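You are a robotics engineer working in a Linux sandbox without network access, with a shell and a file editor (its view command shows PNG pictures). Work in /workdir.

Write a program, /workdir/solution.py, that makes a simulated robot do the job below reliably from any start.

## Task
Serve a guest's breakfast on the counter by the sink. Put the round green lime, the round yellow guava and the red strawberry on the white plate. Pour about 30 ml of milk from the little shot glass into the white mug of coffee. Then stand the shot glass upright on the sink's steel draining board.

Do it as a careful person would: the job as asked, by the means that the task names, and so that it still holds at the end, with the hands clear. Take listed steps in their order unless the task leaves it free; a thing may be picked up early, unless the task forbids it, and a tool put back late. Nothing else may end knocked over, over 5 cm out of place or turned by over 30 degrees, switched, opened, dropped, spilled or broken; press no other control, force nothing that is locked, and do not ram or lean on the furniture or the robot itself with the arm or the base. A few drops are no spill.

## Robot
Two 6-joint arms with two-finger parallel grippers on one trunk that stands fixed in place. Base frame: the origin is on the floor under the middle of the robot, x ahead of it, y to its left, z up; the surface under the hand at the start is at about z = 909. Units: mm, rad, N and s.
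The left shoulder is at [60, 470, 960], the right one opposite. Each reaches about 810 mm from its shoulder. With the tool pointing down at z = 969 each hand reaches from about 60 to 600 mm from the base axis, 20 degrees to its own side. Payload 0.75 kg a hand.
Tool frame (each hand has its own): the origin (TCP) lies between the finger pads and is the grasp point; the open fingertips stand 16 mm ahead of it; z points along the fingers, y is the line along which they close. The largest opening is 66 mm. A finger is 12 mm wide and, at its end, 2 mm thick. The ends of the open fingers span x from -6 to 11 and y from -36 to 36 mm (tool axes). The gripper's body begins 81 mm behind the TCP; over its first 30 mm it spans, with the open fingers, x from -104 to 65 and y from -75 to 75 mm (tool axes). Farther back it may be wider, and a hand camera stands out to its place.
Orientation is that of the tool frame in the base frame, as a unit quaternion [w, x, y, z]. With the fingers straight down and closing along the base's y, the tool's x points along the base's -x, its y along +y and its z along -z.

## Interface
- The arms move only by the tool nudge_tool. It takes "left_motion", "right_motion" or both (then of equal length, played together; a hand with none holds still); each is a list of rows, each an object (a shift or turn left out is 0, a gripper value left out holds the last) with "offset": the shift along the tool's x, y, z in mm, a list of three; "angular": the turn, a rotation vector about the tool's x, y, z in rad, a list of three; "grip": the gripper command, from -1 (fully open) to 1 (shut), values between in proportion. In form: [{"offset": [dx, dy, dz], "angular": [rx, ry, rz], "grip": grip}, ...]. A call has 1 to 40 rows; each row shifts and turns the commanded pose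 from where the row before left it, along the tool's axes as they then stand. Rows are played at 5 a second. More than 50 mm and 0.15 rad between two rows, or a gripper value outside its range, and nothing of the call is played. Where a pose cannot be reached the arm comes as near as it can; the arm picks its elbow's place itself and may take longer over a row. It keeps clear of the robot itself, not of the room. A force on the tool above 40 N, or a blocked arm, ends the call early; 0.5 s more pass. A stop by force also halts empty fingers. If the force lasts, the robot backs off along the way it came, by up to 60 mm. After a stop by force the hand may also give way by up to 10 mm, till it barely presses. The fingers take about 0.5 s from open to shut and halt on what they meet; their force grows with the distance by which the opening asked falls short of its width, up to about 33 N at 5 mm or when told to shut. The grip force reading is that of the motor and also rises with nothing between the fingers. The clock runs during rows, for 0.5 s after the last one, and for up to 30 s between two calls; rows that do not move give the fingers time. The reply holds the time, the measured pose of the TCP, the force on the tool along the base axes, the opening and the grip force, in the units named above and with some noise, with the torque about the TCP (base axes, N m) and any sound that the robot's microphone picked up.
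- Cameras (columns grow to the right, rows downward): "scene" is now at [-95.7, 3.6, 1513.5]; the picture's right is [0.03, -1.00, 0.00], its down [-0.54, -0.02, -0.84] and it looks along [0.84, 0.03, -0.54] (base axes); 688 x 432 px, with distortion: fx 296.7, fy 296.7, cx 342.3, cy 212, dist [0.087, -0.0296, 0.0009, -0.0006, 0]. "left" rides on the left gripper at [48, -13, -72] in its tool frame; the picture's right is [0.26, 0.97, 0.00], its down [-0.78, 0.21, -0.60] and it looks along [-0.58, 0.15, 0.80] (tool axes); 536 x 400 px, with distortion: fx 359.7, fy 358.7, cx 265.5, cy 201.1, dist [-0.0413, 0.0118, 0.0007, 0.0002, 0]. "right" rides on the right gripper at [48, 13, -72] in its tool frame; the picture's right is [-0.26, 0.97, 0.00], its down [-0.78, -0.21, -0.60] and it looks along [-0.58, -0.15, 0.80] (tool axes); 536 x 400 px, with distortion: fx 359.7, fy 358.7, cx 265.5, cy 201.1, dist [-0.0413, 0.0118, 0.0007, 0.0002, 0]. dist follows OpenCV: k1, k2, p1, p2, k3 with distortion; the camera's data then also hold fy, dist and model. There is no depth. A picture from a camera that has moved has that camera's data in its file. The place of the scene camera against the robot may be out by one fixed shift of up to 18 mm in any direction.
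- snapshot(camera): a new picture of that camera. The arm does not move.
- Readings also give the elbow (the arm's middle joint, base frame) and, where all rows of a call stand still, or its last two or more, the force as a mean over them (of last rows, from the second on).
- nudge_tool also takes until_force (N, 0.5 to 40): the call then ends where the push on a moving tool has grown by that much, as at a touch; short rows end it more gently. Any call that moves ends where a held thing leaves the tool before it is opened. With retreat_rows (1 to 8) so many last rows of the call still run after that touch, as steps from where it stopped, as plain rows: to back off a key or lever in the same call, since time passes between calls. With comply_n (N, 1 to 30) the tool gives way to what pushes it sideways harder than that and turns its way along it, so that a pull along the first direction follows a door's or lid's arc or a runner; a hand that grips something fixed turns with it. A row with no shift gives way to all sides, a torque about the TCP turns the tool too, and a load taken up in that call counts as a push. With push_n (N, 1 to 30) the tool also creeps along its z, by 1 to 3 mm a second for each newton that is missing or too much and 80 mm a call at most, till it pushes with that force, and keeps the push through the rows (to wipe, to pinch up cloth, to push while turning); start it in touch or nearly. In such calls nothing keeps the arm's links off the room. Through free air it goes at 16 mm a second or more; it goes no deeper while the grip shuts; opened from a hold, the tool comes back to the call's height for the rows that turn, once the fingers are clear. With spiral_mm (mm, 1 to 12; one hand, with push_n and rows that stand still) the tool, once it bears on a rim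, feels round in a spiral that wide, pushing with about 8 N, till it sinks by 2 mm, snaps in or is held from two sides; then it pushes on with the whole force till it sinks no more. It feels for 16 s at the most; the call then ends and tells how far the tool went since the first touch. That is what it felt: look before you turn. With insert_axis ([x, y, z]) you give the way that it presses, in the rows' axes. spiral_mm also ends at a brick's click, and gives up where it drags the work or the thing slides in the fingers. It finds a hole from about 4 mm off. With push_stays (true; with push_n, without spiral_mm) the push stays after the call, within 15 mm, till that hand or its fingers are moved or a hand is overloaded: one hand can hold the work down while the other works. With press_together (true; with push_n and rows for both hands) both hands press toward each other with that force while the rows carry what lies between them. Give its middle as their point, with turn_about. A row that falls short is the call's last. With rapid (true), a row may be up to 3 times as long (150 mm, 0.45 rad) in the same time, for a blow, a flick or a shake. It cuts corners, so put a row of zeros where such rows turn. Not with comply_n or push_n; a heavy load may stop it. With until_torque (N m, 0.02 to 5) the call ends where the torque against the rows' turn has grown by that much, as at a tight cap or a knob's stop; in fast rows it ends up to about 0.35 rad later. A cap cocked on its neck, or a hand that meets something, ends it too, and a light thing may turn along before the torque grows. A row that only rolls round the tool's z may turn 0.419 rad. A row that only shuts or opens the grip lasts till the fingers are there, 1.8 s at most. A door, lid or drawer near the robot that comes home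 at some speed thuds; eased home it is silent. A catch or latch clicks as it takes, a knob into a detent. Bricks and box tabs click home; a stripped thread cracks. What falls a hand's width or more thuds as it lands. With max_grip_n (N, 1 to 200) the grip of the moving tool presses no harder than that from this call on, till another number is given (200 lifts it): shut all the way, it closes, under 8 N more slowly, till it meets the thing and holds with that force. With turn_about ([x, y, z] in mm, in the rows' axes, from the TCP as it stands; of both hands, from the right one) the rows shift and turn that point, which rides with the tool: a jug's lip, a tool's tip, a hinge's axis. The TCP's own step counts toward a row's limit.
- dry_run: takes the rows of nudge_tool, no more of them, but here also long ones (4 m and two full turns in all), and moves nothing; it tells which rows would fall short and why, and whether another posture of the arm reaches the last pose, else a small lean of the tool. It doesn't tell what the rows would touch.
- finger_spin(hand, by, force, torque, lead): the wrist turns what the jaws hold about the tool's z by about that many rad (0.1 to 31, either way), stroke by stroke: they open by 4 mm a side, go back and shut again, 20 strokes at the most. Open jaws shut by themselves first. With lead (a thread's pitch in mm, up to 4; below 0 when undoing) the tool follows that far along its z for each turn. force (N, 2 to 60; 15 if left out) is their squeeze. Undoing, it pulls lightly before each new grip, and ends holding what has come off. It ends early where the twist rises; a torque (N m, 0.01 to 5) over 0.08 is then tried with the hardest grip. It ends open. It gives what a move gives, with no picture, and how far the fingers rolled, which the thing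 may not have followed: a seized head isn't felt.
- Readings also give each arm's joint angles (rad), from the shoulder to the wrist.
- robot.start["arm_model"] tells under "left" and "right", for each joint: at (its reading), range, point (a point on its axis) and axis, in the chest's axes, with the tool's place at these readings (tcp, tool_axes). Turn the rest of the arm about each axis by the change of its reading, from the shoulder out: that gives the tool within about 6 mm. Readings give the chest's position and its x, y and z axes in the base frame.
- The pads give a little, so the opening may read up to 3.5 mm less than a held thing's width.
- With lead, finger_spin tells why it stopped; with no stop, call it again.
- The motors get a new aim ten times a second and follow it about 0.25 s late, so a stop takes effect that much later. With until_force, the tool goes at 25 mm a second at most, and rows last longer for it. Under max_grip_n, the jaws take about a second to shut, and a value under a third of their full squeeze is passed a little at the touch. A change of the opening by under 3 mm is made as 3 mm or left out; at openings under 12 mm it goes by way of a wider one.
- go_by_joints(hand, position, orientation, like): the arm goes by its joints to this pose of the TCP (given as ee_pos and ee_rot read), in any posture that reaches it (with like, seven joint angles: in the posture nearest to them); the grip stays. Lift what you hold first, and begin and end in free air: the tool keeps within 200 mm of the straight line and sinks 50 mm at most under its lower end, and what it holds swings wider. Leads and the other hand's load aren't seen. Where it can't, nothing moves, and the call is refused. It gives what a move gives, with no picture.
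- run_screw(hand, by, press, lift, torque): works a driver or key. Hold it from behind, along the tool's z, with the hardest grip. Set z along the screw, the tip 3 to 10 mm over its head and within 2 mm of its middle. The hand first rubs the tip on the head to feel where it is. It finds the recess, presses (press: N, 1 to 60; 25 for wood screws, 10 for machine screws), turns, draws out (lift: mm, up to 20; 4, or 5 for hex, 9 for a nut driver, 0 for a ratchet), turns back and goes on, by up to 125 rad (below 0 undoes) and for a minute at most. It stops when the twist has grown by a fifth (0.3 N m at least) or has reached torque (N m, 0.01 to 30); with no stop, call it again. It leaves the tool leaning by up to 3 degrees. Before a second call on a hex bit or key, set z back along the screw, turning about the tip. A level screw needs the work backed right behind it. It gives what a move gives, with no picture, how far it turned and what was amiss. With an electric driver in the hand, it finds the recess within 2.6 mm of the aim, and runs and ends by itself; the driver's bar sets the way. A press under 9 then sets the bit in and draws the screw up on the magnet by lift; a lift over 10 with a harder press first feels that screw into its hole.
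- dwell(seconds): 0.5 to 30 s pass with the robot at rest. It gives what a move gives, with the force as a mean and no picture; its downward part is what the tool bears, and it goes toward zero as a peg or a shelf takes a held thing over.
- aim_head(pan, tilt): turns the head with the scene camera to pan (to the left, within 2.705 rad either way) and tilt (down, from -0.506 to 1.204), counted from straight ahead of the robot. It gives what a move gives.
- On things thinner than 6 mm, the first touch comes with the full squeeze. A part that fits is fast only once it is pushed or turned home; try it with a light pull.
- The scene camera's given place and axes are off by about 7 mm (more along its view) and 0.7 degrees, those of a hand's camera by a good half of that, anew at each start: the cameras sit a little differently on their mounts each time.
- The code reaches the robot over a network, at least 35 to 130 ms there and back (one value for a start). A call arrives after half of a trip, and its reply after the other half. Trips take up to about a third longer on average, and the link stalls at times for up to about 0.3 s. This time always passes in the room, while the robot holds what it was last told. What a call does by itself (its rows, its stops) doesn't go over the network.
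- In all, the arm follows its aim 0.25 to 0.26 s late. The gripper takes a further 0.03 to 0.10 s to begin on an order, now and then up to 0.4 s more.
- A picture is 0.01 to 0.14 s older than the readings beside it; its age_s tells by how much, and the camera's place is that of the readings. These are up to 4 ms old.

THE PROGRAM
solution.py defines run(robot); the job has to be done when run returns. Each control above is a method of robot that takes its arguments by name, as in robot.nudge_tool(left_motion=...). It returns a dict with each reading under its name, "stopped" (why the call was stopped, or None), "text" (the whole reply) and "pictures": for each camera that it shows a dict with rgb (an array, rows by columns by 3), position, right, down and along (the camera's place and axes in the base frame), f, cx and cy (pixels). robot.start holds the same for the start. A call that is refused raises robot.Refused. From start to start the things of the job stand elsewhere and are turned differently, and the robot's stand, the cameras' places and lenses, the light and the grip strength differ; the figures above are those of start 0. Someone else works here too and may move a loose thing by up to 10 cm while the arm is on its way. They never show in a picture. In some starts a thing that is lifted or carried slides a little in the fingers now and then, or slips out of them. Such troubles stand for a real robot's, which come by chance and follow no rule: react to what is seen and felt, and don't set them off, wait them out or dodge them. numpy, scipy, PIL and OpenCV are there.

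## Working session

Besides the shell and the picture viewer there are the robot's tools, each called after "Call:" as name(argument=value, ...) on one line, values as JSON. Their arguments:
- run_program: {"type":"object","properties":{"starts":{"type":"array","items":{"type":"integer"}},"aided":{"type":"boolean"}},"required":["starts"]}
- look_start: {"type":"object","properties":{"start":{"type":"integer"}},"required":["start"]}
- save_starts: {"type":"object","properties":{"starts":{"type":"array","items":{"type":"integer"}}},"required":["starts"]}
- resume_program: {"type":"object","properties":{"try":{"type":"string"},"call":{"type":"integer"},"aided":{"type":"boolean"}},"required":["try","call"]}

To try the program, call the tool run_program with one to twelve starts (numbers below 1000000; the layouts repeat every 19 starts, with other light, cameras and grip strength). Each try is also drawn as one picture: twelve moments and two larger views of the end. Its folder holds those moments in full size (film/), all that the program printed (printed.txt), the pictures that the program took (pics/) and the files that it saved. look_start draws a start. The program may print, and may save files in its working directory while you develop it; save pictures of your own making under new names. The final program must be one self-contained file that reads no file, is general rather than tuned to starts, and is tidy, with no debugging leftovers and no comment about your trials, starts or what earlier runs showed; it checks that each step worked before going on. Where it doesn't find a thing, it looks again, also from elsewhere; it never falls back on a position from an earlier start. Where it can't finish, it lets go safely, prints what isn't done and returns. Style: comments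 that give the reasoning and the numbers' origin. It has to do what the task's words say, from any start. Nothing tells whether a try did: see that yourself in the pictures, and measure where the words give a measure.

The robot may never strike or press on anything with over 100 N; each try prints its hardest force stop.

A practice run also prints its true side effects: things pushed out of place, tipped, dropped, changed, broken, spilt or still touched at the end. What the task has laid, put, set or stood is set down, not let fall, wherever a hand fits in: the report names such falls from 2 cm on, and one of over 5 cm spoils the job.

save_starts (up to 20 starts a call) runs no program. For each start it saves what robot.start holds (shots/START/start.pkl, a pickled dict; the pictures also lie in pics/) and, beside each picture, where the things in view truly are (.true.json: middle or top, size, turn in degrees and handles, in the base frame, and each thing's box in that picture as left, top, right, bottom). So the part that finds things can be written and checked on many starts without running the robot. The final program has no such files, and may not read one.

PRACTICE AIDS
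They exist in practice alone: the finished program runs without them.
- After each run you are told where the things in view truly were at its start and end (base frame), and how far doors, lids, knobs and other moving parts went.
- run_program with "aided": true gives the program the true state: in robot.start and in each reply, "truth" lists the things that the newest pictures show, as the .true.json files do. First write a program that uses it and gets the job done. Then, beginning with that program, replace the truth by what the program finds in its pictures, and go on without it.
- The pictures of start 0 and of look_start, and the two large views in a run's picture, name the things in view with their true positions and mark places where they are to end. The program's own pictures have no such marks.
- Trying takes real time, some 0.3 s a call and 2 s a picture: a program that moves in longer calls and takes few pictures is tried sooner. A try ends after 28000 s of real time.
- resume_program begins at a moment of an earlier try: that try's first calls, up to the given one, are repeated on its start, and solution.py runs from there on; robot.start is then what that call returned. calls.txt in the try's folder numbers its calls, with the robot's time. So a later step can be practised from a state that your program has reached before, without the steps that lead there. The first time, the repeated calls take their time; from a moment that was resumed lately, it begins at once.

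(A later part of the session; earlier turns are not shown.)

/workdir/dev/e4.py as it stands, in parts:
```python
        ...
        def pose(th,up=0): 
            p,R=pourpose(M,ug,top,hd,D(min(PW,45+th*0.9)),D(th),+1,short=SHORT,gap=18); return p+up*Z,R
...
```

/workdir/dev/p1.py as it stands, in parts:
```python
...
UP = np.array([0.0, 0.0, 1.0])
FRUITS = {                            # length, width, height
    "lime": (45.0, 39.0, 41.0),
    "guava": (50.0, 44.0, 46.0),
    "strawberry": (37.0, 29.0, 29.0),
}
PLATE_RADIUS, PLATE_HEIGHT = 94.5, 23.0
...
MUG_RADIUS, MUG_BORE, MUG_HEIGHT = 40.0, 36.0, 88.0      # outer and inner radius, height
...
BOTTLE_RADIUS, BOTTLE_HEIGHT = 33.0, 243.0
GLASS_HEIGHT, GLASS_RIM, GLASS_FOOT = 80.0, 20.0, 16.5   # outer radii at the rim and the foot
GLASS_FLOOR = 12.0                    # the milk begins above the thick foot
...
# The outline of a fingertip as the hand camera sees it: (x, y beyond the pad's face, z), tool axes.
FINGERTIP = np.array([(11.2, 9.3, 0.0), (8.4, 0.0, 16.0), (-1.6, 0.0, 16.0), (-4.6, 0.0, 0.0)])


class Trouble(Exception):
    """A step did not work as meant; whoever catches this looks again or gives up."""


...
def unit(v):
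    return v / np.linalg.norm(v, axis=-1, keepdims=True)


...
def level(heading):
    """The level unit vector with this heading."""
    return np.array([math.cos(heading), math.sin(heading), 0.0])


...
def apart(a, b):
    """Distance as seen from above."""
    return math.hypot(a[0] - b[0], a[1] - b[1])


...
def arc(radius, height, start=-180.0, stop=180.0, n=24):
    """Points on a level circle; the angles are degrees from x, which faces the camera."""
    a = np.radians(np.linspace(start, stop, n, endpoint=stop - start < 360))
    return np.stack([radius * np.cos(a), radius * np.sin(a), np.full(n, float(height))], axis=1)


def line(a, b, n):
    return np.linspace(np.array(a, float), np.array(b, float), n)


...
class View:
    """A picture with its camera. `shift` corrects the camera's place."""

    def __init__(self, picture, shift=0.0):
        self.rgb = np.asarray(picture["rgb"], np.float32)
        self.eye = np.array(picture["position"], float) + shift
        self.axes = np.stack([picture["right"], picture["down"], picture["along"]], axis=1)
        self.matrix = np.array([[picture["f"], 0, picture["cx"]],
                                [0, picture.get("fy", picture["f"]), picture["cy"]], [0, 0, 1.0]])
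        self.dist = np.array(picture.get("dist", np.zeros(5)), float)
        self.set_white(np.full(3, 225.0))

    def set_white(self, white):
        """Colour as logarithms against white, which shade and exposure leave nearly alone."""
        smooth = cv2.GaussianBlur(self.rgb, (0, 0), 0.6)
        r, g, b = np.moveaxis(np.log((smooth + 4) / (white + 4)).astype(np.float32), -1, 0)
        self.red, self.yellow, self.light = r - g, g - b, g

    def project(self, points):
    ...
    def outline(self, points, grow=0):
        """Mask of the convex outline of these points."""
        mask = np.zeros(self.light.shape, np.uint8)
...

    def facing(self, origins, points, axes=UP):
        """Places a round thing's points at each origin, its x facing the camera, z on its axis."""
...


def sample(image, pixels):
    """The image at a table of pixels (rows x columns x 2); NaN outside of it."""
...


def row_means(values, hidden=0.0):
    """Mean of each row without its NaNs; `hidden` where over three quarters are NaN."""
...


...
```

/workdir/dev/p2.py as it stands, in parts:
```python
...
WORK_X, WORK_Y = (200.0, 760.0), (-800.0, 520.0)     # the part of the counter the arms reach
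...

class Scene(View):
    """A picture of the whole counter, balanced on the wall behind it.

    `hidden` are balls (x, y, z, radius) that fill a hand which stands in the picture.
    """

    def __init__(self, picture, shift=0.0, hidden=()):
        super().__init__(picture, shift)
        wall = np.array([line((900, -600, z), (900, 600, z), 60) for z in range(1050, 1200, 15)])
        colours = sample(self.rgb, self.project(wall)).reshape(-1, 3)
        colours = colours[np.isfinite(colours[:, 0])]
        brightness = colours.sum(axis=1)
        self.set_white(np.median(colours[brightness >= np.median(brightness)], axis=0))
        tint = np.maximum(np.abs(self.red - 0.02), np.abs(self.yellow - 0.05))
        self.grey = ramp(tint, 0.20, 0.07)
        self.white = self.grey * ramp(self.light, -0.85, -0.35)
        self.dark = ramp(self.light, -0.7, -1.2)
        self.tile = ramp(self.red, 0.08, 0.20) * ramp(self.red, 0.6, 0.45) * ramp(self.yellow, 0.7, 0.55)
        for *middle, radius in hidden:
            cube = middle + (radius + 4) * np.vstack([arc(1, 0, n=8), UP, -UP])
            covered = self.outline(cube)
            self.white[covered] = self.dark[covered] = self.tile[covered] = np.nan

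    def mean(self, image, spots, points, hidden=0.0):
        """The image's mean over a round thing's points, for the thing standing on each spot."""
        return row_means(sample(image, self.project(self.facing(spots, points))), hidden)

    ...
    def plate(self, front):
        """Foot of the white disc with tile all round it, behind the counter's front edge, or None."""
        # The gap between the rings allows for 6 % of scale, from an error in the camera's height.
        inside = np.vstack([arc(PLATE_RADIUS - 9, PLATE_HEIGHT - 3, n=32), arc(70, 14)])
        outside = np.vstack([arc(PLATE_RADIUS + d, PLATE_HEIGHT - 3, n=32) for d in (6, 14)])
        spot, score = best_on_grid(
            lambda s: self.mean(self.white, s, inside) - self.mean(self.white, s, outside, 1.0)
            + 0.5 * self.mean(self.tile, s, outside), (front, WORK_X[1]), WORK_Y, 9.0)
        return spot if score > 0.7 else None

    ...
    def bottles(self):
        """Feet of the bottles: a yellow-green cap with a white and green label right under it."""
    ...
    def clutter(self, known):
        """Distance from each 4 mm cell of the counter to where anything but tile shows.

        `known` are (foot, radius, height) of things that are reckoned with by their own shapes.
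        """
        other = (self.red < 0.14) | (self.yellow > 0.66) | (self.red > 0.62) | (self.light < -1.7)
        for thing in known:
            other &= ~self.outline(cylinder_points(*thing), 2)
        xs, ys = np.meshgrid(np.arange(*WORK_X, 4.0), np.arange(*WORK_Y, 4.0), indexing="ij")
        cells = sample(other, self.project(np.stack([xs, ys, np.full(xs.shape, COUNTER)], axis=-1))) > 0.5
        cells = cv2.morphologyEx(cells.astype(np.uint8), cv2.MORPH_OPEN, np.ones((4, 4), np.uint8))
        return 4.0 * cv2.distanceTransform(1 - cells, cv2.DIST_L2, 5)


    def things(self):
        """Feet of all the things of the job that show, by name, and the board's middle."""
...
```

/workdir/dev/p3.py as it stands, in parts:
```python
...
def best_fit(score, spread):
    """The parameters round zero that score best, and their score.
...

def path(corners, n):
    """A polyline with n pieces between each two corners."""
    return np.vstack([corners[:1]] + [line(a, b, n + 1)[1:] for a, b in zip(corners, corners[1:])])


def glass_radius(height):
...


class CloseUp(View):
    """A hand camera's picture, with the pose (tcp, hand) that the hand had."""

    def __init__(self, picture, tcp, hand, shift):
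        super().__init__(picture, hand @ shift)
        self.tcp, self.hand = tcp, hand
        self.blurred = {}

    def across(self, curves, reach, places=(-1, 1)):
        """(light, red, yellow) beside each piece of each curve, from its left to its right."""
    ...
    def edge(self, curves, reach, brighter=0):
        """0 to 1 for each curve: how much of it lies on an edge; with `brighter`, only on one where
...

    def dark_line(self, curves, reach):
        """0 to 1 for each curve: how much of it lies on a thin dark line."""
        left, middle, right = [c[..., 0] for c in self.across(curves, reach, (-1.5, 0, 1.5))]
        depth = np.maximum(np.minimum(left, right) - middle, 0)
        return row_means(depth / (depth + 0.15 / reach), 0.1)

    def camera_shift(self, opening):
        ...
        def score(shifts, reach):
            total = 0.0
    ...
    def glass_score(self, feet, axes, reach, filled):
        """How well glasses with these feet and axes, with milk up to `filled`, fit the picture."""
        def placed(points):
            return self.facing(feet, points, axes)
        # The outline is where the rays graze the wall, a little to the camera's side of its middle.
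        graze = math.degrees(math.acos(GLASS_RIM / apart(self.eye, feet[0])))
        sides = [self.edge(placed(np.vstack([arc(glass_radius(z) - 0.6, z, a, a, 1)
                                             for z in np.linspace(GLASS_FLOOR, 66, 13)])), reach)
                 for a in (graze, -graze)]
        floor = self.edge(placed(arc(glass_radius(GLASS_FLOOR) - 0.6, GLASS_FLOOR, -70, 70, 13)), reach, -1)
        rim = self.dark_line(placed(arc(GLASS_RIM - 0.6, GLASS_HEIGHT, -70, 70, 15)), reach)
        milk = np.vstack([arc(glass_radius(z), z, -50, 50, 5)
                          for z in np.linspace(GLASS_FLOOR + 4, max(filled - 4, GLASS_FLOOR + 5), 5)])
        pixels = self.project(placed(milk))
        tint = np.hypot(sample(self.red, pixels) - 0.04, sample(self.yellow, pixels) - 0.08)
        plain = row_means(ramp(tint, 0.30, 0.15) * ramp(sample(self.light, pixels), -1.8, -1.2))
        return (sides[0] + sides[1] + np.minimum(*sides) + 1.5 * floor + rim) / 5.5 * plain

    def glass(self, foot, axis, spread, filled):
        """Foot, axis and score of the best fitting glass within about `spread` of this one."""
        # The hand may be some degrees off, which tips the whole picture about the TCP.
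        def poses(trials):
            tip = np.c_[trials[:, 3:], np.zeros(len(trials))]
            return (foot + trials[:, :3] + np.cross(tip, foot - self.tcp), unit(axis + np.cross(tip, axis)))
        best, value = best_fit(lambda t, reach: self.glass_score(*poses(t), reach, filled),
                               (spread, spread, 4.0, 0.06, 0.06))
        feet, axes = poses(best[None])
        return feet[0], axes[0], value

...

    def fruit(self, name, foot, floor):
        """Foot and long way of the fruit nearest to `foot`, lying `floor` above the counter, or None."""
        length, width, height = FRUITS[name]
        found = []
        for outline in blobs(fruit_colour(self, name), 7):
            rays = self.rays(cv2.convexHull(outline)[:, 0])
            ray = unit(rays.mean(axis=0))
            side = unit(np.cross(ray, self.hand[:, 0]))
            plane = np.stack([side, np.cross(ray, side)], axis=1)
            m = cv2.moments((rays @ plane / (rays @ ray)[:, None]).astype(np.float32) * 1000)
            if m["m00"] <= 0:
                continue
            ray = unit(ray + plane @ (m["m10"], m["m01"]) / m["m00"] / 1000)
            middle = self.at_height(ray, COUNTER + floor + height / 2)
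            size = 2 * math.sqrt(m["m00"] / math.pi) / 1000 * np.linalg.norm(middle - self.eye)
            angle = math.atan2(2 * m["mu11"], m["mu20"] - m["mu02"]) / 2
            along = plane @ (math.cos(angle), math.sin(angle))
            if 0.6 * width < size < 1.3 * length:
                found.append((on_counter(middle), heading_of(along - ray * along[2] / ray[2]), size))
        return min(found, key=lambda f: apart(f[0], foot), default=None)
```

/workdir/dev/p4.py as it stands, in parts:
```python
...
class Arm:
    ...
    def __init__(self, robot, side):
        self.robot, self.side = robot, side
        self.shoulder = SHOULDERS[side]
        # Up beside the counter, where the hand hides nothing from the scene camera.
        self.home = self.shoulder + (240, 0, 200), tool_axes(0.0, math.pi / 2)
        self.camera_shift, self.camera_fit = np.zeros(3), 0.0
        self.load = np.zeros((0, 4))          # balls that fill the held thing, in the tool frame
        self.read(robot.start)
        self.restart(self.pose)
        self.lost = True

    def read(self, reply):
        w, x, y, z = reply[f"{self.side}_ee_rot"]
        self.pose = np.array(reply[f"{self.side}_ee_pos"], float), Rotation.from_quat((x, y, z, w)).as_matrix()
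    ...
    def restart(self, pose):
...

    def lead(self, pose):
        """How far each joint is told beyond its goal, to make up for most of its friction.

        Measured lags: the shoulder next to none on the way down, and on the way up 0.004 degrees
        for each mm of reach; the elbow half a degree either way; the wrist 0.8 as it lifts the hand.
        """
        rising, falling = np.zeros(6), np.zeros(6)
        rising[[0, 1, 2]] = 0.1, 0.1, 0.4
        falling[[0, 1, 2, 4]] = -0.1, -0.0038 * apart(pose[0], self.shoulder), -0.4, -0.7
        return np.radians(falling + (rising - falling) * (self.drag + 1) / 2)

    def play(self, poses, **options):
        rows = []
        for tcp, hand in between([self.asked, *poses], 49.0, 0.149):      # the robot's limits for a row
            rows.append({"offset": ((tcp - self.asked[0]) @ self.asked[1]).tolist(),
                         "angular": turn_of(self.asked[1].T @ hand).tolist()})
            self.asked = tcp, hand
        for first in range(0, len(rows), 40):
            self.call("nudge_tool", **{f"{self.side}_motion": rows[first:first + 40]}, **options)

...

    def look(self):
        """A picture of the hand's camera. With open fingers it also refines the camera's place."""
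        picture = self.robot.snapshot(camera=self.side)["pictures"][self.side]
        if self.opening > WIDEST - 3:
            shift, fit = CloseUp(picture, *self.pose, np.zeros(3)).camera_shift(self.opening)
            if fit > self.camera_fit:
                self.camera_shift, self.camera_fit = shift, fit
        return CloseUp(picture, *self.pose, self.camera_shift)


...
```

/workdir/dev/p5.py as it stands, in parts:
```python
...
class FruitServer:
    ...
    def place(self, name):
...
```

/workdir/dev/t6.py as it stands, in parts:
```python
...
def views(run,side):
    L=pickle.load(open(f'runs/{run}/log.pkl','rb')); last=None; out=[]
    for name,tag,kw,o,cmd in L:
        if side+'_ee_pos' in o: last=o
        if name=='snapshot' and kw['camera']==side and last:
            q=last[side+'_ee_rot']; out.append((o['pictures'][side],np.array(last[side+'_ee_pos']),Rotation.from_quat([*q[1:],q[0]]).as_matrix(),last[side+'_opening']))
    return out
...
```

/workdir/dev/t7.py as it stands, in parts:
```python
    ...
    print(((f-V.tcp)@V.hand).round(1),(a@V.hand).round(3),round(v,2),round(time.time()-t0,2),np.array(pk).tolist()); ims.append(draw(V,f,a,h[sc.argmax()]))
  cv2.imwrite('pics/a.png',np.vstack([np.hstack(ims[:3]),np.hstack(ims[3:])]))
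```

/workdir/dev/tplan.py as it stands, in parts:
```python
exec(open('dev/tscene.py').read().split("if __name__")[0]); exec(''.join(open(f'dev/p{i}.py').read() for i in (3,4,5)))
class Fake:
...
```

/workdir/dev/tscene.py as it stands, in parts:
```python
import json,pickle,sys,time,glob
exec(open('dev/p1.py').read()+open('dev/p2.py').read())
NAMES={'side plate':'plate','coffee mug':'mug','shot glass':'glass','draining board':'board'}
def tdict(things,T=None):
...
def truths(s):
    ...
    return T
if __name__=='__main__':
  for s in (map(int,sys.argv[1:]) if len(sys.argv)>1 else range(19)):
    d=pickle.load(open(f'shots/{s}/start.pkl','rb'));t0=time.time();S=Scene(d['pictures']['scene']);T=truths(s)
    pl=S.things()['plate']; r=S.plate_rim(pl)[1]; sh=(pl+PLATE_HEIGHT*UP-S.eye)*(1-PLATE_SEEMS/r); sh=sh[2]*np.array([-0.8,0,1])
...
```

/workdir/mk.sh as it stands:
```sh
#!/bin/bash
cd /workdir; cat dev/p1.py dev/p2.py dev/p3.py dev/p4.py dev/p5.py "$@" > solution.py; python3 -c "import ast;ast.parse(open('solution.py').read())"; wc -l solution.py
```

```bash
cd /workdir && cp -r dev dev_old1 && python3 - <<'E'
import re
p=open('dev/p1.py').read()
p=p.replace('''    """A picture with its camera. `shift` corrects the camera's place."""

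    def __init__(self, picture, shift=0.0):''','''    """A picture with its camera. `shift` corrects the camera's place, `white` its colour cast."""

    def __init__(self, picture, shift=0.0, white=WHITE):''')
p=p.replace("self.set_white(np.full(3, 225.0))","self.set_white(white)")
p=p.replace('''

class Trouble(Exception):''','''FINGER_FACE = np.array([(8.0, 3.0, 5.0), (0.0, 1.0, 8.0), (0.0, 1.0, -15.0), (10.0, 4.0, -15.0)])
FINGER_GREY = np.array([1.05, 1.0, 0.92])     # its colour, as the mean of many cameras sees it
WHITE = np.full(3, 225.0)                     # a lit white wall in a well exposed picture


class Trouble(Exception):''')
p=p.replace('''(-4.6, 0.0, 0.0)])FINGER_FACE''','''(-4.6, 0.0, 0.0)])
FINGER_FACE''')
open('dev/p1.py','w').write(p)

p=open('dev/p3.py').read()
p=p.replace('''    def __init__(self, picture, tcp, hand, shift):
        super().__init__(picture, hand @ shift)
''','''    def __init__(self, picture, tcp, hand, shift=(0, 0, 0), white=WHITE):
        super().__init__(picture, hand @ shift, white)
''')
p=p.replace('''    def dark_line(self, curves, reach):
        """0 to 1 for each curve: how much of it lies on a thin dark line."""
        left, middle, right = [c[..., 0] for c in self.across(curves, reach, (-1.5, 0, 1.5))]
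        depth = np.maximum(np.minimum(left, right) - middle, 0)
        return row_means(depth / (depth + 0.15 / reach), 0.1)
''','''    def thin_line(self, curves, reach):
        """0 to 1 for each curve: how much of it lies on a thin line, dark or bright."""
        left, middle, right = [c[..., 0] for c in self.across(curves, reach, (-1.5, 0, 1.5))]
        depth = np.abs(middle - np.clip(middle, np.minimum(left, right), np.maximum(left, right)))
        return row_means(depth / (depth + 0.15 / reach), 0.1)

    def camera_white(self, opening):
        """This camera's white, with the fingers' inner faces for a grey card."""
        faces = [(FINGER_FACE + (0, opening / 2, 0)) * (1, side, 1) for side in (1, -1)]
        left, right = [self.outline(self.tcp + face @ self.hand.T) for face in faces]
        cast = np.median(self.rgb[left | right], axis=0) / FINGER_GREY + 1
        return WHITE * np.clip(cast / cast[1], 0.85, 1.15)
''')
p=p.replace("self.dark_line(","self.thin_line(")
a=p.index("    def glass(self, foot, axis, spread, filled):"); b=p.index("    def fruit(self, name, foot, floor):")
p=p[:a]+'''    def glass(self, foot, axis, spread, filled, slide=4.0):
        """Foot, axis and score of the best fitting glass near this one.

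        It is sought about `spread` mm to the sides and `slide` mm along its axis.
        """
        # The hand may be some degrees off, and the glass may swing in it: both tip it about the TCP.
        def poses(trials):
            tip = np.c_[trials[:, 3:], np.zeros(len(trials))]
            return foot + trials[:, :3] + np.cross(tip, foot - self.tcp), unit(axis + np.cross(tip, axis))
        best, value = best_fit(lambda t, reach: self.glass_score(*poses(t), reach, filled),
                               (spread, spread, slide, 0.06, 0.06))
        feet, axes = poses(best[None])
        return feet[0], axes[0], value

    def level_scores(self, foot, axis):
        heights = np.arange(GLASS_FLOOR + 2, GLASS_HEIGHT, 0.25)
        arcs = np.array([self.facing(foot[None], arc(glass_radius(z) - 0.6, z, -70, 70, 29), axis)[0]
                         for z in heights])
        left, right = self.across(arcs, 2.0)
        steps = right - left
        steps = steps[12:-12] - (steps[6:-18] + steps[18:-6]) / 2
        size = np.linalg.norm((steps[:, 1:] + steps[:, :-1]) / 2, axis=-1)
        return heights[12:-12], row_means(size / (size + 0.08)), steps

    def milk_level(self, foot, axis):
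        heights, scores, _ = self.level_scores(foot, axis)
        first = int(np.argmax(scores > 0.7 * scores.max()))
        return float(heights[first + np.argmax(scores[first:first + 10])])

'''+p[b:]
open('dev/p3.py','w').write(p)
E
cat > dev/rv.py <<'E'
"""helpers to revisit logged runs"""
import sys
_argv=sys.argv; exec(open('dev/tscene.py').read().split("if __name__")[0]); exec(''.join(open(f'dev/p{i}.py').read() for i in (3,4,5)))
import pickle
def rundir(run):
    r,_,s=str(run).partition('.'); return sorted(glob.glob(f'runs/{int(r):03d}_start{s or chr(42)}'))[0]
WH={}
def load(run):
    d=rundir(run); L,F=pickle.load(open(d+'/log.pkl','rb'))[:2]; s=d.split('start')[1]
    for side in ('left','right'):
        if 'white' in L[0]['arms'].get(side,{}): WH[side]=L[0]['arms'][side]['white']; continue
        st=pickle.load(open(f'shots/{s}/start.pkl','rb')); w,x,y,z=st[side+'_ee_rot']
        WH[side]=CloseUp(st['pictures'][side],np.array(st[side+'_ee_pos']),Rotation.from_quat((x,y,z,w)).as_matrix()).camera_white(66)
    return L,F
def closeup(L,i):
    e=L[i]; side=e['kw']['camera']; a=L[min(i+1,len(L)-1)]['arms'][side]
    return CloseUp(e['out']['pictures'][side],*e['arms'][side]['pose'],a['shift'],WH[side])
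def bgr(V,k=1): return cv2.resize(V.rgb.astype(np.uint8)[...,::-1],None,fx=k,fy=k,interpolation=cv2.INTER_CUBIC)
def dots(im,V,pts,k=1,col=(0,0,255),r=1):
    for u in V.project(pts): cv2.circle(im,tuple(((u+.5)*k-.5).round().astype(int)),r,col,-1)
def sheet(ims,cols,out='pics/a.png'):
    h=max(i.shape[0] for i in ims); w=max(i.shape[1] for i in ims)
    ims=[cv2.copyMakeBorder(i,0,h-i.shape[0],0,w-i.shape[1],0) for i in ims]; ims+=[ims[0]*0]*(-len(ims)%cols)
    cv2.imwrite(out,np.vstack([np.hstack(ims[i:i+cols]) for i in range(0,len(ims),cols)]))
def label(im,t):
    im=np.ascontiguousarray(im); cv2.putText(im,t,(3,14),0,0.5,(0,0,0),3); cv2.putText(im,t,(3,14),0,0.5,(0,255,255),1); return im
E
cat > dev/thold.py <<'E'
exec(open('dev/rv.py').read())
for run in sys.argv[1:]:
    L,F=load(run); held=None; print(run,WH['left'].round())
    for f in F:
        if f['kind']!='glass': continue
        V=closeup(L,f['call']); op=L[f['call']]['arms']['left']['opening']; t0=time.time()
        if op>60:
            foot,axis,fit=V.glass(*f['args']); held=((foot-V.tcp)@V.hand,axis@V.hand); extra=''
            if f['args'][2]>5:
                extra='false '+' '.join('%.2f'%V.glass(f['args'][0]+d*level(h),UP,f['args'][2],50.)[2] for d,h in((70,0.6),(70,-2.5),(90,-1.5),(90,-1),(60,2.2)))
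        else:
            foot,axis,fit=V.glass(V.tcp+V.hand@held[0],V.hand@held[1],1.2,22.,5.0); extra=''
        h,sc,_=V.level_scores(foot,axis); lev=V.milk_level(foot,axis); below=sc[h<lev-3]
        print(' ',f['call'],'op%d'%op,'tool',((foot-V.tcp)@V.hand).round(1),(axis@V.hand).round(2),'fit %.2f'%fit,'lev',lev,'%.2f below %.2f max %.2f'%(sc[h==lev][0],below.max() if len(below) else 0,sc.max()),extra)
E
python3 dev/thold.py 6.1 7.2 7.3 7.4 7.9
```

```text
6.1 [218. 225. 232.]
  68 op65 tool [-19.7   3.3 124.5] [-0.68  0.05 -0.73] fit 0.75 lev 70.0 0.62 below 0.36 max 0.62 false 0.72 0.27 0.22 0.49 0.75
  70 op65 tool [ 5.2 -1.  69.7] [-0.67  0.05 -0.75] fit 0.71 lev 69.75 0.73 below 0.20 max 0.73 false 0.19 0.12 0.14 0.45 0.23
  73 op65 tool [34.4 -1.5 24.9] [-0.66  0.02 -0.75] fit 0.69 lev 70.0 0.67 below 0.28 max 0.67 
  77 op65 tool [29.1  0.1 28.1] [-0.64  0.02 -0.77] fit 0.70 lev 70.0 0.65 below 0.25 max 0.65 
  79 op32 tool [28.8 -1.1 27.7] [-0.66  0.04 -0.75] fit 0.67 lev 69.75 0.55 below 0.32 max 0.55 
  85 op32 tool [28.4 -2.  27.5] [-0.66  0.06 -0.75] fit 0.70 lev 69.75 0.62 below 0.30 max 0.62 
  90 op32 tool [29.1 -1.7 27. ] [-0.68  0.04 -0.73] fit 0.70 lev 50.25 0.82 below 0.29 max 0.82 
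  92 op31 tool [29.1 -0.2 26.7] [-0.65  0.03 -0.76] fit 0.69 lev 51.25 0.59 below 0.23 max 0.59 
  101 op65 tool [-8.2  2.3 93.4] [-0.62  0.02 -0.78] fit 0.71 lev 50.25 0.62 below 0.18 max 0.62 false 0.33 0.22 0.19 0.27 0.30
7.2 [230. 225. 223.]
  6 op65 tool [-18.5  -3.3 132.2] [-0.71 -0.08 -0.7 ] fit 0.70 lev 69.25 0.59 below 0.20 max 0.59 false 0.32 0.28 0.49 0.49 0.63
  8 op65 tool [14.4 -1.3 66.3] [-0.7  -0.09 -0.71] fit 0.67 lev 69.5 0.81 below 0.12 max 0.81 false 0.08 0.11 0.37 0.38 0.19
  11 op65 tool [33.5  0.8 29.4] [-0.69 -0.1  -0.72] fit 0.65 lev 69.75 0.82 below 0.20 max 0.82 
  13 op32 tool [35.1  2.1 28.6] [-0.68 -0.05 -0.73] fit 0.67 lev 70.25 0.59 below 0.28 max 0.59 
  16 op32 tool [35.5  1.1 27.7] [-0.71 -0.02 -0.7 ] fit 0.59 lev 70.0 0.66 below 0.22 max 0.66 
  21 op32 tool [34.8 -0.6 28.6] [-0.72 -0.02 -0.7 ] fit 0.59 lev 28.25 0.43 below 0.35 max 0.56 
  26 op32 tool [32.6 -0.4 29.8] [-0.67 -0.02 -0.74] fit 0.58 lev 17.0 0.38 below 0.00 max 0.52 
  28 op32 tool [35.4 -0.3 30.4] [-0.71 -0.01 -0.7 ] fit 0.59 lev 25.75 0.39 below 0.34 max 0.49 
7.3 [225. 225. 227.]
  6 op66 tool [ -9.1 -27.7 130.2] [-0.74 -0.06 -0.67] fit 0.63 lev 69.0 0.61 below 0.17 max 0.64 false 0.52 0.63 0.45 0.46 0.56
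  8 op66 tool [ 6.4 -0.6 72.6] [-0.68 -0.08 -0.73] fit 0.61 lev 66.25 0.69 below 0.11 max 0.69 false 0.05 0.08 0.33 0.31 0.11
  11 op66 tool [31.7 -0.6 35.1] [-0.7  -0.07 -0.71] fit 0.66 lev 69.75 0.73 below 0.15 max 0.73 
  14 op66 tool [35.4  0.5 30.5] [-0.7  -0.07 -0.71] fit 0.66 lev 69.75 0.75 below 0.18 max 0.75 
  16 op32 tool [37.1  1.7 29.3] [-0.7  -0.03 -0.71] fit 0.68 lev 70.25 0.67 below 0.20 max 0.67 
  19 op31 tool [39.9  1.2 26.7] [-0.78 -0.04 -0.63] fit 0.57 lev 69.75 0.51 below 0.16 max 0.54 
  24 op31 tool [37.8  1.6 29.3] [-0.71 -0.04 -0.71] fit 0.63 lev 48.75 0.75 below 0.10 max 0.75 
  26 op31 tool [39.   2.1 28. ] [-0.76 -0.06 -0.65] fit 0.59 lev 47.25 0.67 below 0.11 max 0.67 
7.4 [226. 225. 203.]
  6 op65 tool [-13.8 -20.5 114.3] [-0.69 -0.07 -0.72] fit 0.70 lev 69.5 0.72 below 0.19 max 0.72 false 0.28 0.64 0.46 0.46 0.62
  8 op65 tool [ 2.5 -1.6 65.7] [-0.66 -0.05 -0.75] fit 0.71 lev 69.25 0.83 below 0.11 max 0.83 false 0.12 0.08 0.45 0.41 0.11
  13 op65 tool [30.8  3.1 24. ] [-0.69 -0.08 -0.72] fit 0.66 lev 69.5 0.80 below 0.18 max 0.80 
  19 op65 tool [27.5  0.1 27.5] [-0.65 -0.07 -0.76] fit 0.65 lev 69.75 0.77 below 0.16 max 0.77 
  21 op32 tool [28.1  1.6 27. ] [-0.66 -0.04 -0.75] fit 0.70 lev 69.75 0.67 below 0.19 max 0.67 
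  24 op32 tool [28.   2.  25.6] [-0.63 -0.03 -0.78] fit 0.71 lev 69.5 0.60 below 0.18 max 0.60 
  29 op32 tool [26.8  2.3 27.5] [-0.6  -0.04 -0.8 ] fit 0.70 lev 39.0 0.75 below 0.12 max 0.75 
  31 op32 tool [28.   1.8 26.6] [-0.64 -0.02 -0.77] fit 0.69 lev 38.25 0.74 below 0.14 max 0.74 
7.9 [221. 225. 225.]
  6 op65 tool [ -8.4 -11.6 114.9] [-0.7   0.   -0.71] fit 0.69 lev 69.5 0.64 below 0.22 max 0.64 false 0.22 0.61 0.38 0.46 0.69
  8 op65 tool [ 5.1  0.5 68.7] [-0.66 -0.01 -0.75] fit 0.66 lev 67.0 0.72 below 0.17 max 0.72 false 0.19 0.06 0.48 0.57 0.20
  12 op65 tool [30.2 -0.8 32.4] [-0.7  -0.02 -0.72] fit 0.68 lev 69.75 0.68 below 0.17 max 0.68 
  16 op65 tool [32.6  0.1 28.2] [-0.69 -0.01 -0.72] fit 0.67 lev 69.75 0.68 below 0.16 max 0.68 
  18 op31 tool [32.7  1.5 28. ] [-0.7  -0.01 -0.72] fit 0.66 lev 69.5 0.73 below 0.21 max 0.73 
  21 op31 tool [33.3  0.7 27.1] [-0.69  0.   -0.73] fit 0.70 lev 70.0 0.63 below 0.21 max 0.63 
  26 op31 tool [32.1 -0.5 28. ] [-0.67  0.02 -0.74] fit 0.69 lev 25.5 0.79 below 0.13 max 0.79 
  28 op31 tool [32.1 -0.4 27.8] [-0.67  0.02 -0.74] fit 0.69 lev 25.5 0.80 below 0.12 max 0.80 
```

```bash
cd /workdir && cat > dev/topt.py <<'E'
exec(open('dev/rv.py').read())
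def mk(reaches,mix,pop=60,kids=19,pen=0.004,seed=0):
  def best_fit(score, spread):
    rng = np.random.default_rng(seed)
    spread = np.array(spread, float)
    trials = rng.normal(size=(4000, len(spread))) * spread * (rng.uniform(mix, 1.2, (4000, 1)) if mix else 1)
    for i, reach in enumerate(reaches):
        scores = score(trials, reach)
        ranks = np.argsort(pen * ((trials / spread) ** 2).sum(axis=1) - scores)[:pop]
        best, value = trials[ranks[0]], float(scores[ranks[0]])
        parents = trials[ranks]
        scatter = 0.25 * 0.65 ** i * np.cov(parents.T) + np.diag((0.15 * 0.6 ** i * spread) ** 2)
        children = np.repeat(parents, kids, axis=0) + rng.multivariate_normal(0 * spread, scatter, pop * kids)
        trials = np.vstack([parents, children])
    return best, value
  return best_fit
V1=[mk((5,4,3,2.5,2,1.5,1.5,1.5),0),mk((5,4,3,2.5,2,1.5,1.5,1.5),0.1),mk((3,3,2.5,2,2,1.5,1.5,1.5),0.1),mk((3,3,2.5,2,2,1.5,1.5,1.5),0.1,pen=0.008),mk((2,2,2,2,1.5,1.5,1.5,1.5),0.1,pen=0.008)]
tot=np.zeros(len(V1)); 
for run in sys.argv[1:]:
    L,F=load(run); held=None
    for f in F:
        if f['kind']!='glass': continue
        V=closeup(L,f['call']); op=L[f['call']]['arms']['left']['opening']; out=[]
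        for k,bf in enumerate(V1):
            best_fit=bf
            if op>60: foot,axis,fit=V.glass(*f['args']); h2=((foot-V.tcp)@V.hand,axis@V.hand)
            else: foot,axis,fit=V.glass(V.tcp+V.hand@held[0],V.hand@held[1],1.2,22.,5.0)
            out.append('%.2f %4.1f'%(fit,V.milk_level(foot,axis))); tot[k]+=fit
        if op>60: held=h2
        print(run,f['call'],'op%d'%op,' | '.join(out))
print(tot)
E
python3 dev/topt.py 6.1 7.2 7.3 7.4 7.9
```

```text
6.1 68 op65 0.75 70.0 | 0.75 70.0 | 0.75 70.0 | 0.75 70.0 | 0.75 70.0
6.1 70 op65 0.71 69.8 | 0.71 69.8 | 0.71 69.8 | 0.71 69.8 | 0.71 69.8
6.1 73 op65 0.69 70.0 | 0.69 70.0 | 0.66 69.8 | 0.69 70.0 | 0.67 69.8
6.1 77 op65 0.70 70.0 | 0.69 70.0 | 0.70 70.0 | 0.70 70.0 | 0.69 70.0
6.1 79 op32 0.67 69.8 | 0.67 69.8 | 0.67 69.8 | 0.67 69.8 | 0.67 69.8
6.1 85 op32 0.70 70.0 | 0.69 69.8 | 0.70 69.8 | 0.70 69.8 | 0.70 69.8
6.1 90 op32 0.70 51.5 | 0.69 51.2 | 0.70 51.0 | 0.70 50.8 | 0.71 50.5
6.1 92 op31 0.69 51.2 | 0.67 51.8 | 0.69 51.0 | 0.69 51.0 | 0.69 51.2
6.1 101 op65 0.71 50.2 | 0.70 50.2 | 0.73 50.5 | 0.68 49.5 | 0.71 50.2
7.2 6 op65 0.70 69.2 | 0.70 69.2 | 0.70 69.2 | 0.70 69.2 | 0.70 69.2
7.2 8 op65 0.67 69.5 | 0.66 69.5 | 0.67 69.5 | 0.67 69.5 | 0.67 69.5
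7.2 11 op65 0.65 69.8 | 0.64 69.5 | 0.64 69.8 | 0.62 69.5 | 0.64 69.2
7.2 13 op32 0.67 70.0 | 0.67 70.2 | 0.64 70.2 | 0.63 70.0 | 0.67 70.2
7.2 16 op32 0.58 70.2 | 0.52 69.5 | 0.60 70.0 | 0.55 69.0 | 0.54 69.2
7.2 21 op32 0.59 17.5 | 0.59 28.2 | 0.59 28.2 | 0.59 28.2 | 0.58 17.5
7.2 26 op32 0.58 17.2 | 0.58 17.2 | 0.58 18.0 | 0.59 18.0 | 0.59 17.0
7.2 28 op32 0.61 25.5 | 0.51 25.8 | 0.62 25.5 | 0.61 25.5 | 0.61 25.5
7.3 6 op66 0.63 69.0 | 0.63 69.0 | 0.63 69.2 | 0.63 69.0 | 0.63 69.2
7.3 8 op66 0.61 66.2 | 0.61 66.2 | 0.61 66.2 | 0.61 66.2 | 0.61 66.5
7.3 11 op66 0.66 69.8 | 0.66 69.8 | 0.66 69.8 | 0.66 69.5 | 0.66 69.8
7.3 14 op66 0.66 69.8 | 0.66 69.8 | 0.66 69.8 | 0.66 69.8 | 0.66 69.8
7.3 16 op32 0.60 70.2 | 0.65 70.0 | 0.68 70.2 | 0.67 70.2 | 0.68 70.2
7.3 19 op31 0.57 69.5 | 0.57 69.5 | 0.60 70.5 | 0.56 70.2 | 0.56 70.2
7.3 24 op31 0.62 48.0 | 0.63 48.8 | 0.60 46.5 | 0.63 48.5 | 0.59 47.5
7.3 26 op31 0.60 46.8 | 0.61 48.8 | 0.60 46.8 | 0.59 47.2 | 0.62 48.5
7.4 6 op65 0.70 69.5 | 0.69 69.5 | 0.69 69.5 | 0.70 69.5 | 0.70 69.5
7.4 8 op65 0.71 69.2 | 0.71 69.2 | 0.71 69.2 | 0.71 69.2 | 0.70 69.2
7.4 13 op65 0.66 69.5 | 0.66 69.5 | 0.66 69.5 | 0.66 69.2 | 0.66 69.5
7.4 19 op65 0.65 69.8 | 0.63 69.5 | 0.62 69.2 | 0.62 69.2 | 0.62 69.2
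7.4 21 op32 0.69 69.5 | 0.70 69.8 | 0.68 69.2 | 0.69 69.5 | 0.69 69.5
7.4 24 op32 0.71 69.5 | 0.70 70.2 | 0.68 70.0 | 0.68 69.8 | 0.69 70.0
7.4 29 op32 0.69 38.2 | 0.69 38.2 | 0.69 38.2 | 0.69 38.2 | 0.66 38.0
7.4 31 op32 0.69 38.2 | 0.67 38.0 | 0.69 38.2 | 0.67 38.0 | 0.69 38.0
7.9 6 op65 0.69 69.5 | 0.70 69.5 | 0.71 69.5 | 0.70 69.5 | 0.71 69.5
7.9 8 op65 0.66 67.0 | 0.66 66.8 | 0.66 66.8 | 0.65 66.8 | 0.66 66.8
7.9 12 op65 0.68 69.8 | 0.68 69.8 | 0.68 69.8 | 0.68 69.8 | 0.68 69.8
7.9 16 op65 0.67 69.8 | 0.67 69.8 | 0.67 69.8 | 0.67 69.8 | 0.67 69.8
7.9 18 op31 0.66 69.5 | 0.66 69.5 | 0.66 69.5 | 0.66 69.5 | 0.64 69.8
7.9 21 op31 0.70 70.0 | 0.69 70.0 | 0.70 70.0 | 0.70 70.0 | 0.70 70.0
7.9 26 op31 0.69 25.5 | 0.69 25.5 | 0.69 25.5 | 0.69 25.5 | 0.69 25.5
7.9 28 op31 0.69 25.5 | 0.69 25.8 | 0.69 25.5 | 0.69 25.5 | 0.69 25.5
[27.27540473 27.07011705 27.27123104 27.11839038 27.17799457]
```

```bash
cd /workdir && python3 - <<'E'
import json
for t in json.load(open('shots/1/pics/000_scene.true.json'))['things']:
    if 'board' in t['name'] or 'plate'==t['name'][-5:] or 'glass' in t['name']: print(t)
p=open('dev/p3.py').read()
a=p.index("def best_fit"); b=p.index("def path(")
p=p[:a]+'''def best_fit(score, spread):
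    """The parameters round zero that score best, and their score.

    Random trials, thickest near zero; the best 60 breed the next round with less scatter, while
    the edges that `score(trials, reach)` compares narrow from 3 px to 1.5 px.
    """
    rng = np.random.default_rng(0)
    spread = np.array(spread, float)
    trials = rng.normal(size=(4000, len(spread))) * spread * rng.uniform(0.1, 1.2, (4000, 1))
    for i, reach in enumerate((3.0, 3.0, 2.5, 2.0, 2.0, 1.5, 1.5, 1.5)):
        scores = score(trials, reach)
        ranks = np.argsort(0.004 * ((trials / spread) ** 2).sum(axis=1) - scores)[:60]
        best, value = trials[ranks[0]], float(scores[ranks[0]])
        parents = trials[ranks]
        scatter = 0.25 * 0.65 ** i * np.cov(parents.T) + np.diag((0.15 * 0.6 ** i * spread) ** 2)
        children = np.repeat(parents, 19, axis=0)
        trials = np.vstack([parents, children + rng.multivariate_normal(0 * spread, scatter, len(children))])
    return best, value


'''+p[b:]
a=p.index("    def level_scores"); b=p.index("    def fruit(self, name, foot, floor):")
p=p[:a]+'''    def level_scores(self, foot, axis):
        """Heights on the glass, and for each 0 to 1: how much of its near side is a sharp edge."""
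        heights = np.arange(GLASS_FLOOR + 2, GLASS_HEIGHT, 0.25)
        arcs = np.array([self.facing(foot[None], arc(glass_radius(z) - 0.6, z, -70, 70, 29), axis)[0]
                         for z in heights])
        left, right = self.across(arcs, 2.0)
        steps = right - left
        # Less the steps 1.5 mm above and below, which takes out the fingers' soft shadows.
        steps = steps[12:-12] - (steps[6:-18] + steps[18:-6]) / 2
        size = np.linalg.norm((steps[:, 1:] + steps[:, :-1]) / 2, axis=-1)
        return heights[12:-12], row_means(size / (size + 0.08))

    def milk_level(self, foot, axis):
        """Height of the milk in this glass, or None: the lowest sharp edge above the plain white.

        The milk's side scores under 0.4 and its edge from 0.5 up; above it anything may show through.
        """
        heights, scores = self.level_scores(foot, axis)
        sharp = scores > max(0.45, 0.7 * scores.max())
        if not sharp.any():
            return None
        first = int(np.argmax(sharp))
        return float(heights[first + np.argmax(scores[first:first + 10])])

'''+p[b:]
open('dev/p3.py','w').write(p)

p=open('dev/p2.py').read()
a=p.index("class Scene(View):"); b=p.index("        tint = np.maximum(")
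p=p[:a]+'''class Scene(View):
    """A picture of the counter from afar, balanced on the wall behind it unless `white` is given.

    `hidden` are balls (x, y, z, radius) that fill a hand which stands in the picture.
    """

    def __init__(self, picture, shift=0.0, hidden=(), white=None):
        super().__init__(picture, shift)
        self.set_white(self.wall_colour() if white is None else white)
'''+p[b:]
p=p.replace('''    def mean(self, image, spots''','''    def wall_colour(self):
        """The brighter half of the wall above the splashback: the rest is shadows and things."""
        wall = np.array([line((900, -600, z), (900, 600, z), 60) for z in range(1050, 1200, 15)])
        colours = sample(self.rgb, self.project(wall)).reshape(-1, 3)
        colours = colours[np.isfinite(colours[:, 0])]
        brightness = colours.sum(axis=1)
        return np.median(colours[brightness >= np.median(brightness)], axis=0)

    def mean(self, image, spots''')
p=p.replace("cv2.DIST_L2, 5)\n\n\n","cv2.DIST_L2, 5)\n\n")
open('dev/p2.py','w').write(p+('\n' if not p.endswith('\n') else ''))

p=open('dev/p4.py').read()
p=p.replace('''        self.restart(self.pose)
        self.lost = True

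    def read''','''        self.restart(self.pose)
        self.lost = True                      # the robot's own aim for this arm is not known yet
        self.white = CloseUp(robot.start["pictures"][side], *self.pose).camera_white(self.opening)

    def read''')
a=p.index("    def lead(self, pose):"); b=p.index("    def play(")
p=p[:a]+'''    def lead(self, pose):
        """How far each joint is told beyond its goal, to make up for most of its friction.

        The joints lag little on their way down. Lifting, the shoulder lags by 0.0045 degrees for each
        mm of reach and the elbow by one degree; the wrist lags by 0.3 either way.
        """
        rising = np.array([0.1, 0.05, 0.1, 0.0, 0.3, 0.0])
        falling = np.array([-0.1, -0.0045 * apart(pose[0], self.shoulder), -0.9, 0.0, -0.3, 0.0])
        return np.radians(falling + (rising - falling) * (self.drag + 1) / 2)

'''+p[b:]
p=p.replace("CloseUp(picture, *self.pose, np.zeros(3)).camera_shift","CloseUp(picture, *self.pose).camera_shift")
p=p.replace("return CloseUp(picture, *self.pose, self.camera_shift)","return CloseUp(picture, *self.pose, self.camera_shift, self.white)")
p=p.replace('''    def look(self):
        """A picture of the hand's camera. With open fingers it also refines the camera's place."""
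        picture = self.robot.snapshot(camera=self.side)["pictures"][self.side]
''','''    def picture(self):
        return self.robot.snapshot(camera=self.side)["pictures"][self.side]

    def look(self):
        """A close-up by the hand's camera. With open fingers it also refines the camera's place."""
        picture = self.picture()
''')
open('dev/p4.py','w').write(p+('\n' if not p.endswith('\n') else ''))
E
tail -c 200 dev/p3.py; cat > dev/thand.py <<'E'
exec(open('dev/rv.py').read())
for s in range(19):
    d=pickle.load(open(f'shots/{s}/start.pkl','rb')); T=truths(s); out=[]
    for side in ('left','right'):
        w,x,y,z=d[side+'_ee_rot']; H=Rotation.from_quat((x,y,z,w)).as_matrix(); P=d['pictures'][side]
        S=Scene(P,white=CloseUp(P,np.array(d[side+'_ee_pos']),H).camera_white(66)); F=S.things()
        vis=tdict(json.load(open(f'shots/{s}/pics/000_{side}.true.json'))['things'])
        out.append(side[0]+': '+' '.join('%s%s'%(k[:5],(F[k]-T[k])[:2].round().astype(int).tolist() if k in F else '-') for k in [*FRUITS,'glass'] if k in F or k in vis))
    print(s,*out)
E
python3 dev/thand.py
```

```text
{'name': 'side plate', 'top': [340.0, -150.0, 931.0], 'size': [105.0, 105.0], 'yaw': -90.0}
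{'name': 'shot glass', 'centre': [405.0, 150.0, 963.0], 'size': [40.0, 40.0, 80.0], 'yaw': -86.0, 'tilt': 0, 'foot_top_z': [923.0, 1003.0], 'box': [221, 229, 247, 266]}
{'name': 'draining board', 'top': [410.0, 285.0, 923.0], 'size': [140.0, 200.0], 'yaw': -90.0}
{'name': 'side plate', 'centre': [340.0, -150.0, 935.0], 'size': [194.0, 184.0, 23.0], 'yaw': -90.0, 'tilt': 0, 'foot_top_z': [923.0, 946.0], 'box': [331, 231, 421, 301]}
{'name': 'hot plate', 'centre': [590.0, -300.0, 957.0], 'size': [470.0, 270.0, 68.0], 'yaw': -90.0, 'tilt': 0, 'foot_top_z': [923.0, 991.0], 'box': [322, 147, 516, 232]}
h < size < 1.3 * length:
                found.append((on_counter(middle), heading_of(along - ray * along[2] / ray[2]), size))
        return min(found, key=lambda f: apart(f[0], foot), default=None)
0 l: lime- guava- straw- glass[-23, 113] r: lime[8, -18] guava- straw[14, -23] glass[89, -287]
1 l: lime- guava- straw- glass[111, 228] r: lime[0, -5] guava[-4, -3] straw- glass[-32, -151]
2 l: lime- guava- straw- glass[74, 326] r: lime[6, 6] guava[11, 1] straw[5, 6] glass[-42, -222]
3 l: lime- guava- straw- glass[80, 113] r: lime- guava[-16, 29] straw[-6, 23] glass[356, -222]
4 l: lime- guava- straw- glass[14, 193] r: lime[8, -2] guava[8, -3] straw[3, 0] glass[299, -210]
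5 l: lime- guava- straw- glass[-39, 292] r: lime[-13, 7] guava[-6, 9] straw[-13, 19] glass[181, -412]Traceback (most recent call last):
  File "/workdir/dev/thand.py", line 6, in <module>
    S=Scene(P,white=CloseUp(P,np.array(d[side+'_ee_pos']),H).camera_white(66)); F=S.things()
                                                                                  ~~~~~~~~^^
  File "<string>", line 401, in things
  File "<string>", line 274, in plate
  File "<string>", line 174, in best_on_grid
  File "<string>", line 275, in <lambda>
  File "<string>", line 239, in mean
  File "<string>", line 158, in sample
cv2.error: OpenCV(4.12.0) /io/opencv/modules/imgproc/src/imgwarp.cpp:1703: error: (-215:Assertion failed) !_map1.empty() in function 'remap'
```

```bash
cd /workdir && python3 - <<'E'
p=open('dev/p2.py').read()
p=p.replace("(front, WORK_X[1]), WORK_Y, 9.0)","(min(front, WORK_X[1] - 50), WORK_X[1]), WORK_Y, 9.0)")
open('dev/p2.py','w').write(p)
E
cat > dev/thand.py <<'E'
exec(open('dev/rv.py').read())
og=best_on_grid; last=[0]
def best_on_grid(*a):
    r=og(*a); last[0]=r[1]; return r
for s in range(19):
    d=pickle.load(open(f'shots/{s}/start.pkl','rb')); T=truths(s); out=[]
    for side in ('left','right'):
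        w,x,y,z=d[side+'_ee_rot']; H=Rotation.from_quat((x,y,z,w)).as_matrix(); P=d['pictures'][side]
        S=Scene(P,white=CloseUp(P,np.array(d[side+'_ee_pos']),H).camera_white(66)); F={k:S.fruit(k) for k in FRUITS}; F={k:v for k,v in F.items() if v is not None}
        vis=[t['name'] for t in json.load(open(f'shots/{s}/pics/000_{side}.true.json'))['things'] if 'box' in t]
        out.append(side[0]+': '+' '.join('%s%s'%(k[:5],(F[k]-T[k])[:2].round().astype(int).tolist() if k in F else '-') for k in FRUITS if k in F or k in vis))
    S=Scene(d['pictures']['scene']); F=S.things(); taken=[(f,BOTTLE_RADIUS) for f in S.bottles()]+[(F['mug'],MUG_RADIUS),(F['plate'],PLATE_RADIUS)]
    S.glass(F['mug'],taken); a=last[0]; g=S.glass(F['mug'],taken+[(F['glass'],25)]); 
    print(s,*out,'glass %.2f next %.2f'%(a,last[0]),None if g is None else (g-T['board'])[:2].round())
E
python3 dev/thand.py
```

```text
0 l:  r: lime[8, -18] straw[14, -23] glass 1.30 next 0.90 [ 154. -103.]
1 l:  r: lime[0, -5] guava[-4, -3] straw- glass 1.34 next 0.81 [165. -68.]
2 l:  r: lime[6, 6] guava[11, 1] straw[5, 6] glass 1.34 next 0.82 [120. -89.]
3 l:  r: lime- guava[-16, 29] straw[-6, 23] glass 1.38 next 0.71 [178. -49.]
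4 l:  r: lime[8, -2] guava[8, -3] straw[3, 0] glass 1.36 next 0.81 [152. -96.]
5 l:  r: lime[-13, 7] guava[-6, 9] straw[-13, 19] glass 1.42 next 0.78 [189. -81.]
6 l:  r: lime- guava[5, -15] glass 1.30 next 0.83 [157. -82.]
7 l:  r: lime- guava- straw[1, -6] glass 1.10 next 0.65 [211. -69.]
8 l:  r: lime[-10, 3] guava[-17, 6] glass 1.41 next 0.38 [-288.  -28.]
9 l:  r: lime[23, -40] straw[10, -46] glass 1.24 next 0.75 [193. -72.]
10 l:  r:  glass 1.23 next 0.77 [175. -72.]
11 l:  r: lime[8, 4] guava[7, 5] straw[7, 6] glass 1.24 next 0.78 [142. -72.]
12 l:  r: lime[1, -9] guava[0, -15] straw[-8, -10] glass 1.24 next 0.84 [149. -91.]
13 l:  r:  glass 1.36 next 0.46 [-292.  173.]
14 l:  r: lime[-1, 18] straw[-9, 16] glass 1.11 next 0.80 [ -24. -170.]
15 l:  r: lime[13, -16] straw[18, -20] glass 1.38 next 0.81 [ -71. -206.]
16 l:  r: guava[30, 18] straw[10, 18] glass 1.32 next 0.50 [-299.  -39.]
17 l:  r: straw[6, 2] glass 1.36 next 0.23 None
18 l:  r: lime[-10, -5] guava[-20, -8] straw[-19, -4] glass 1.37 next 0.64 [184. -73.]
```

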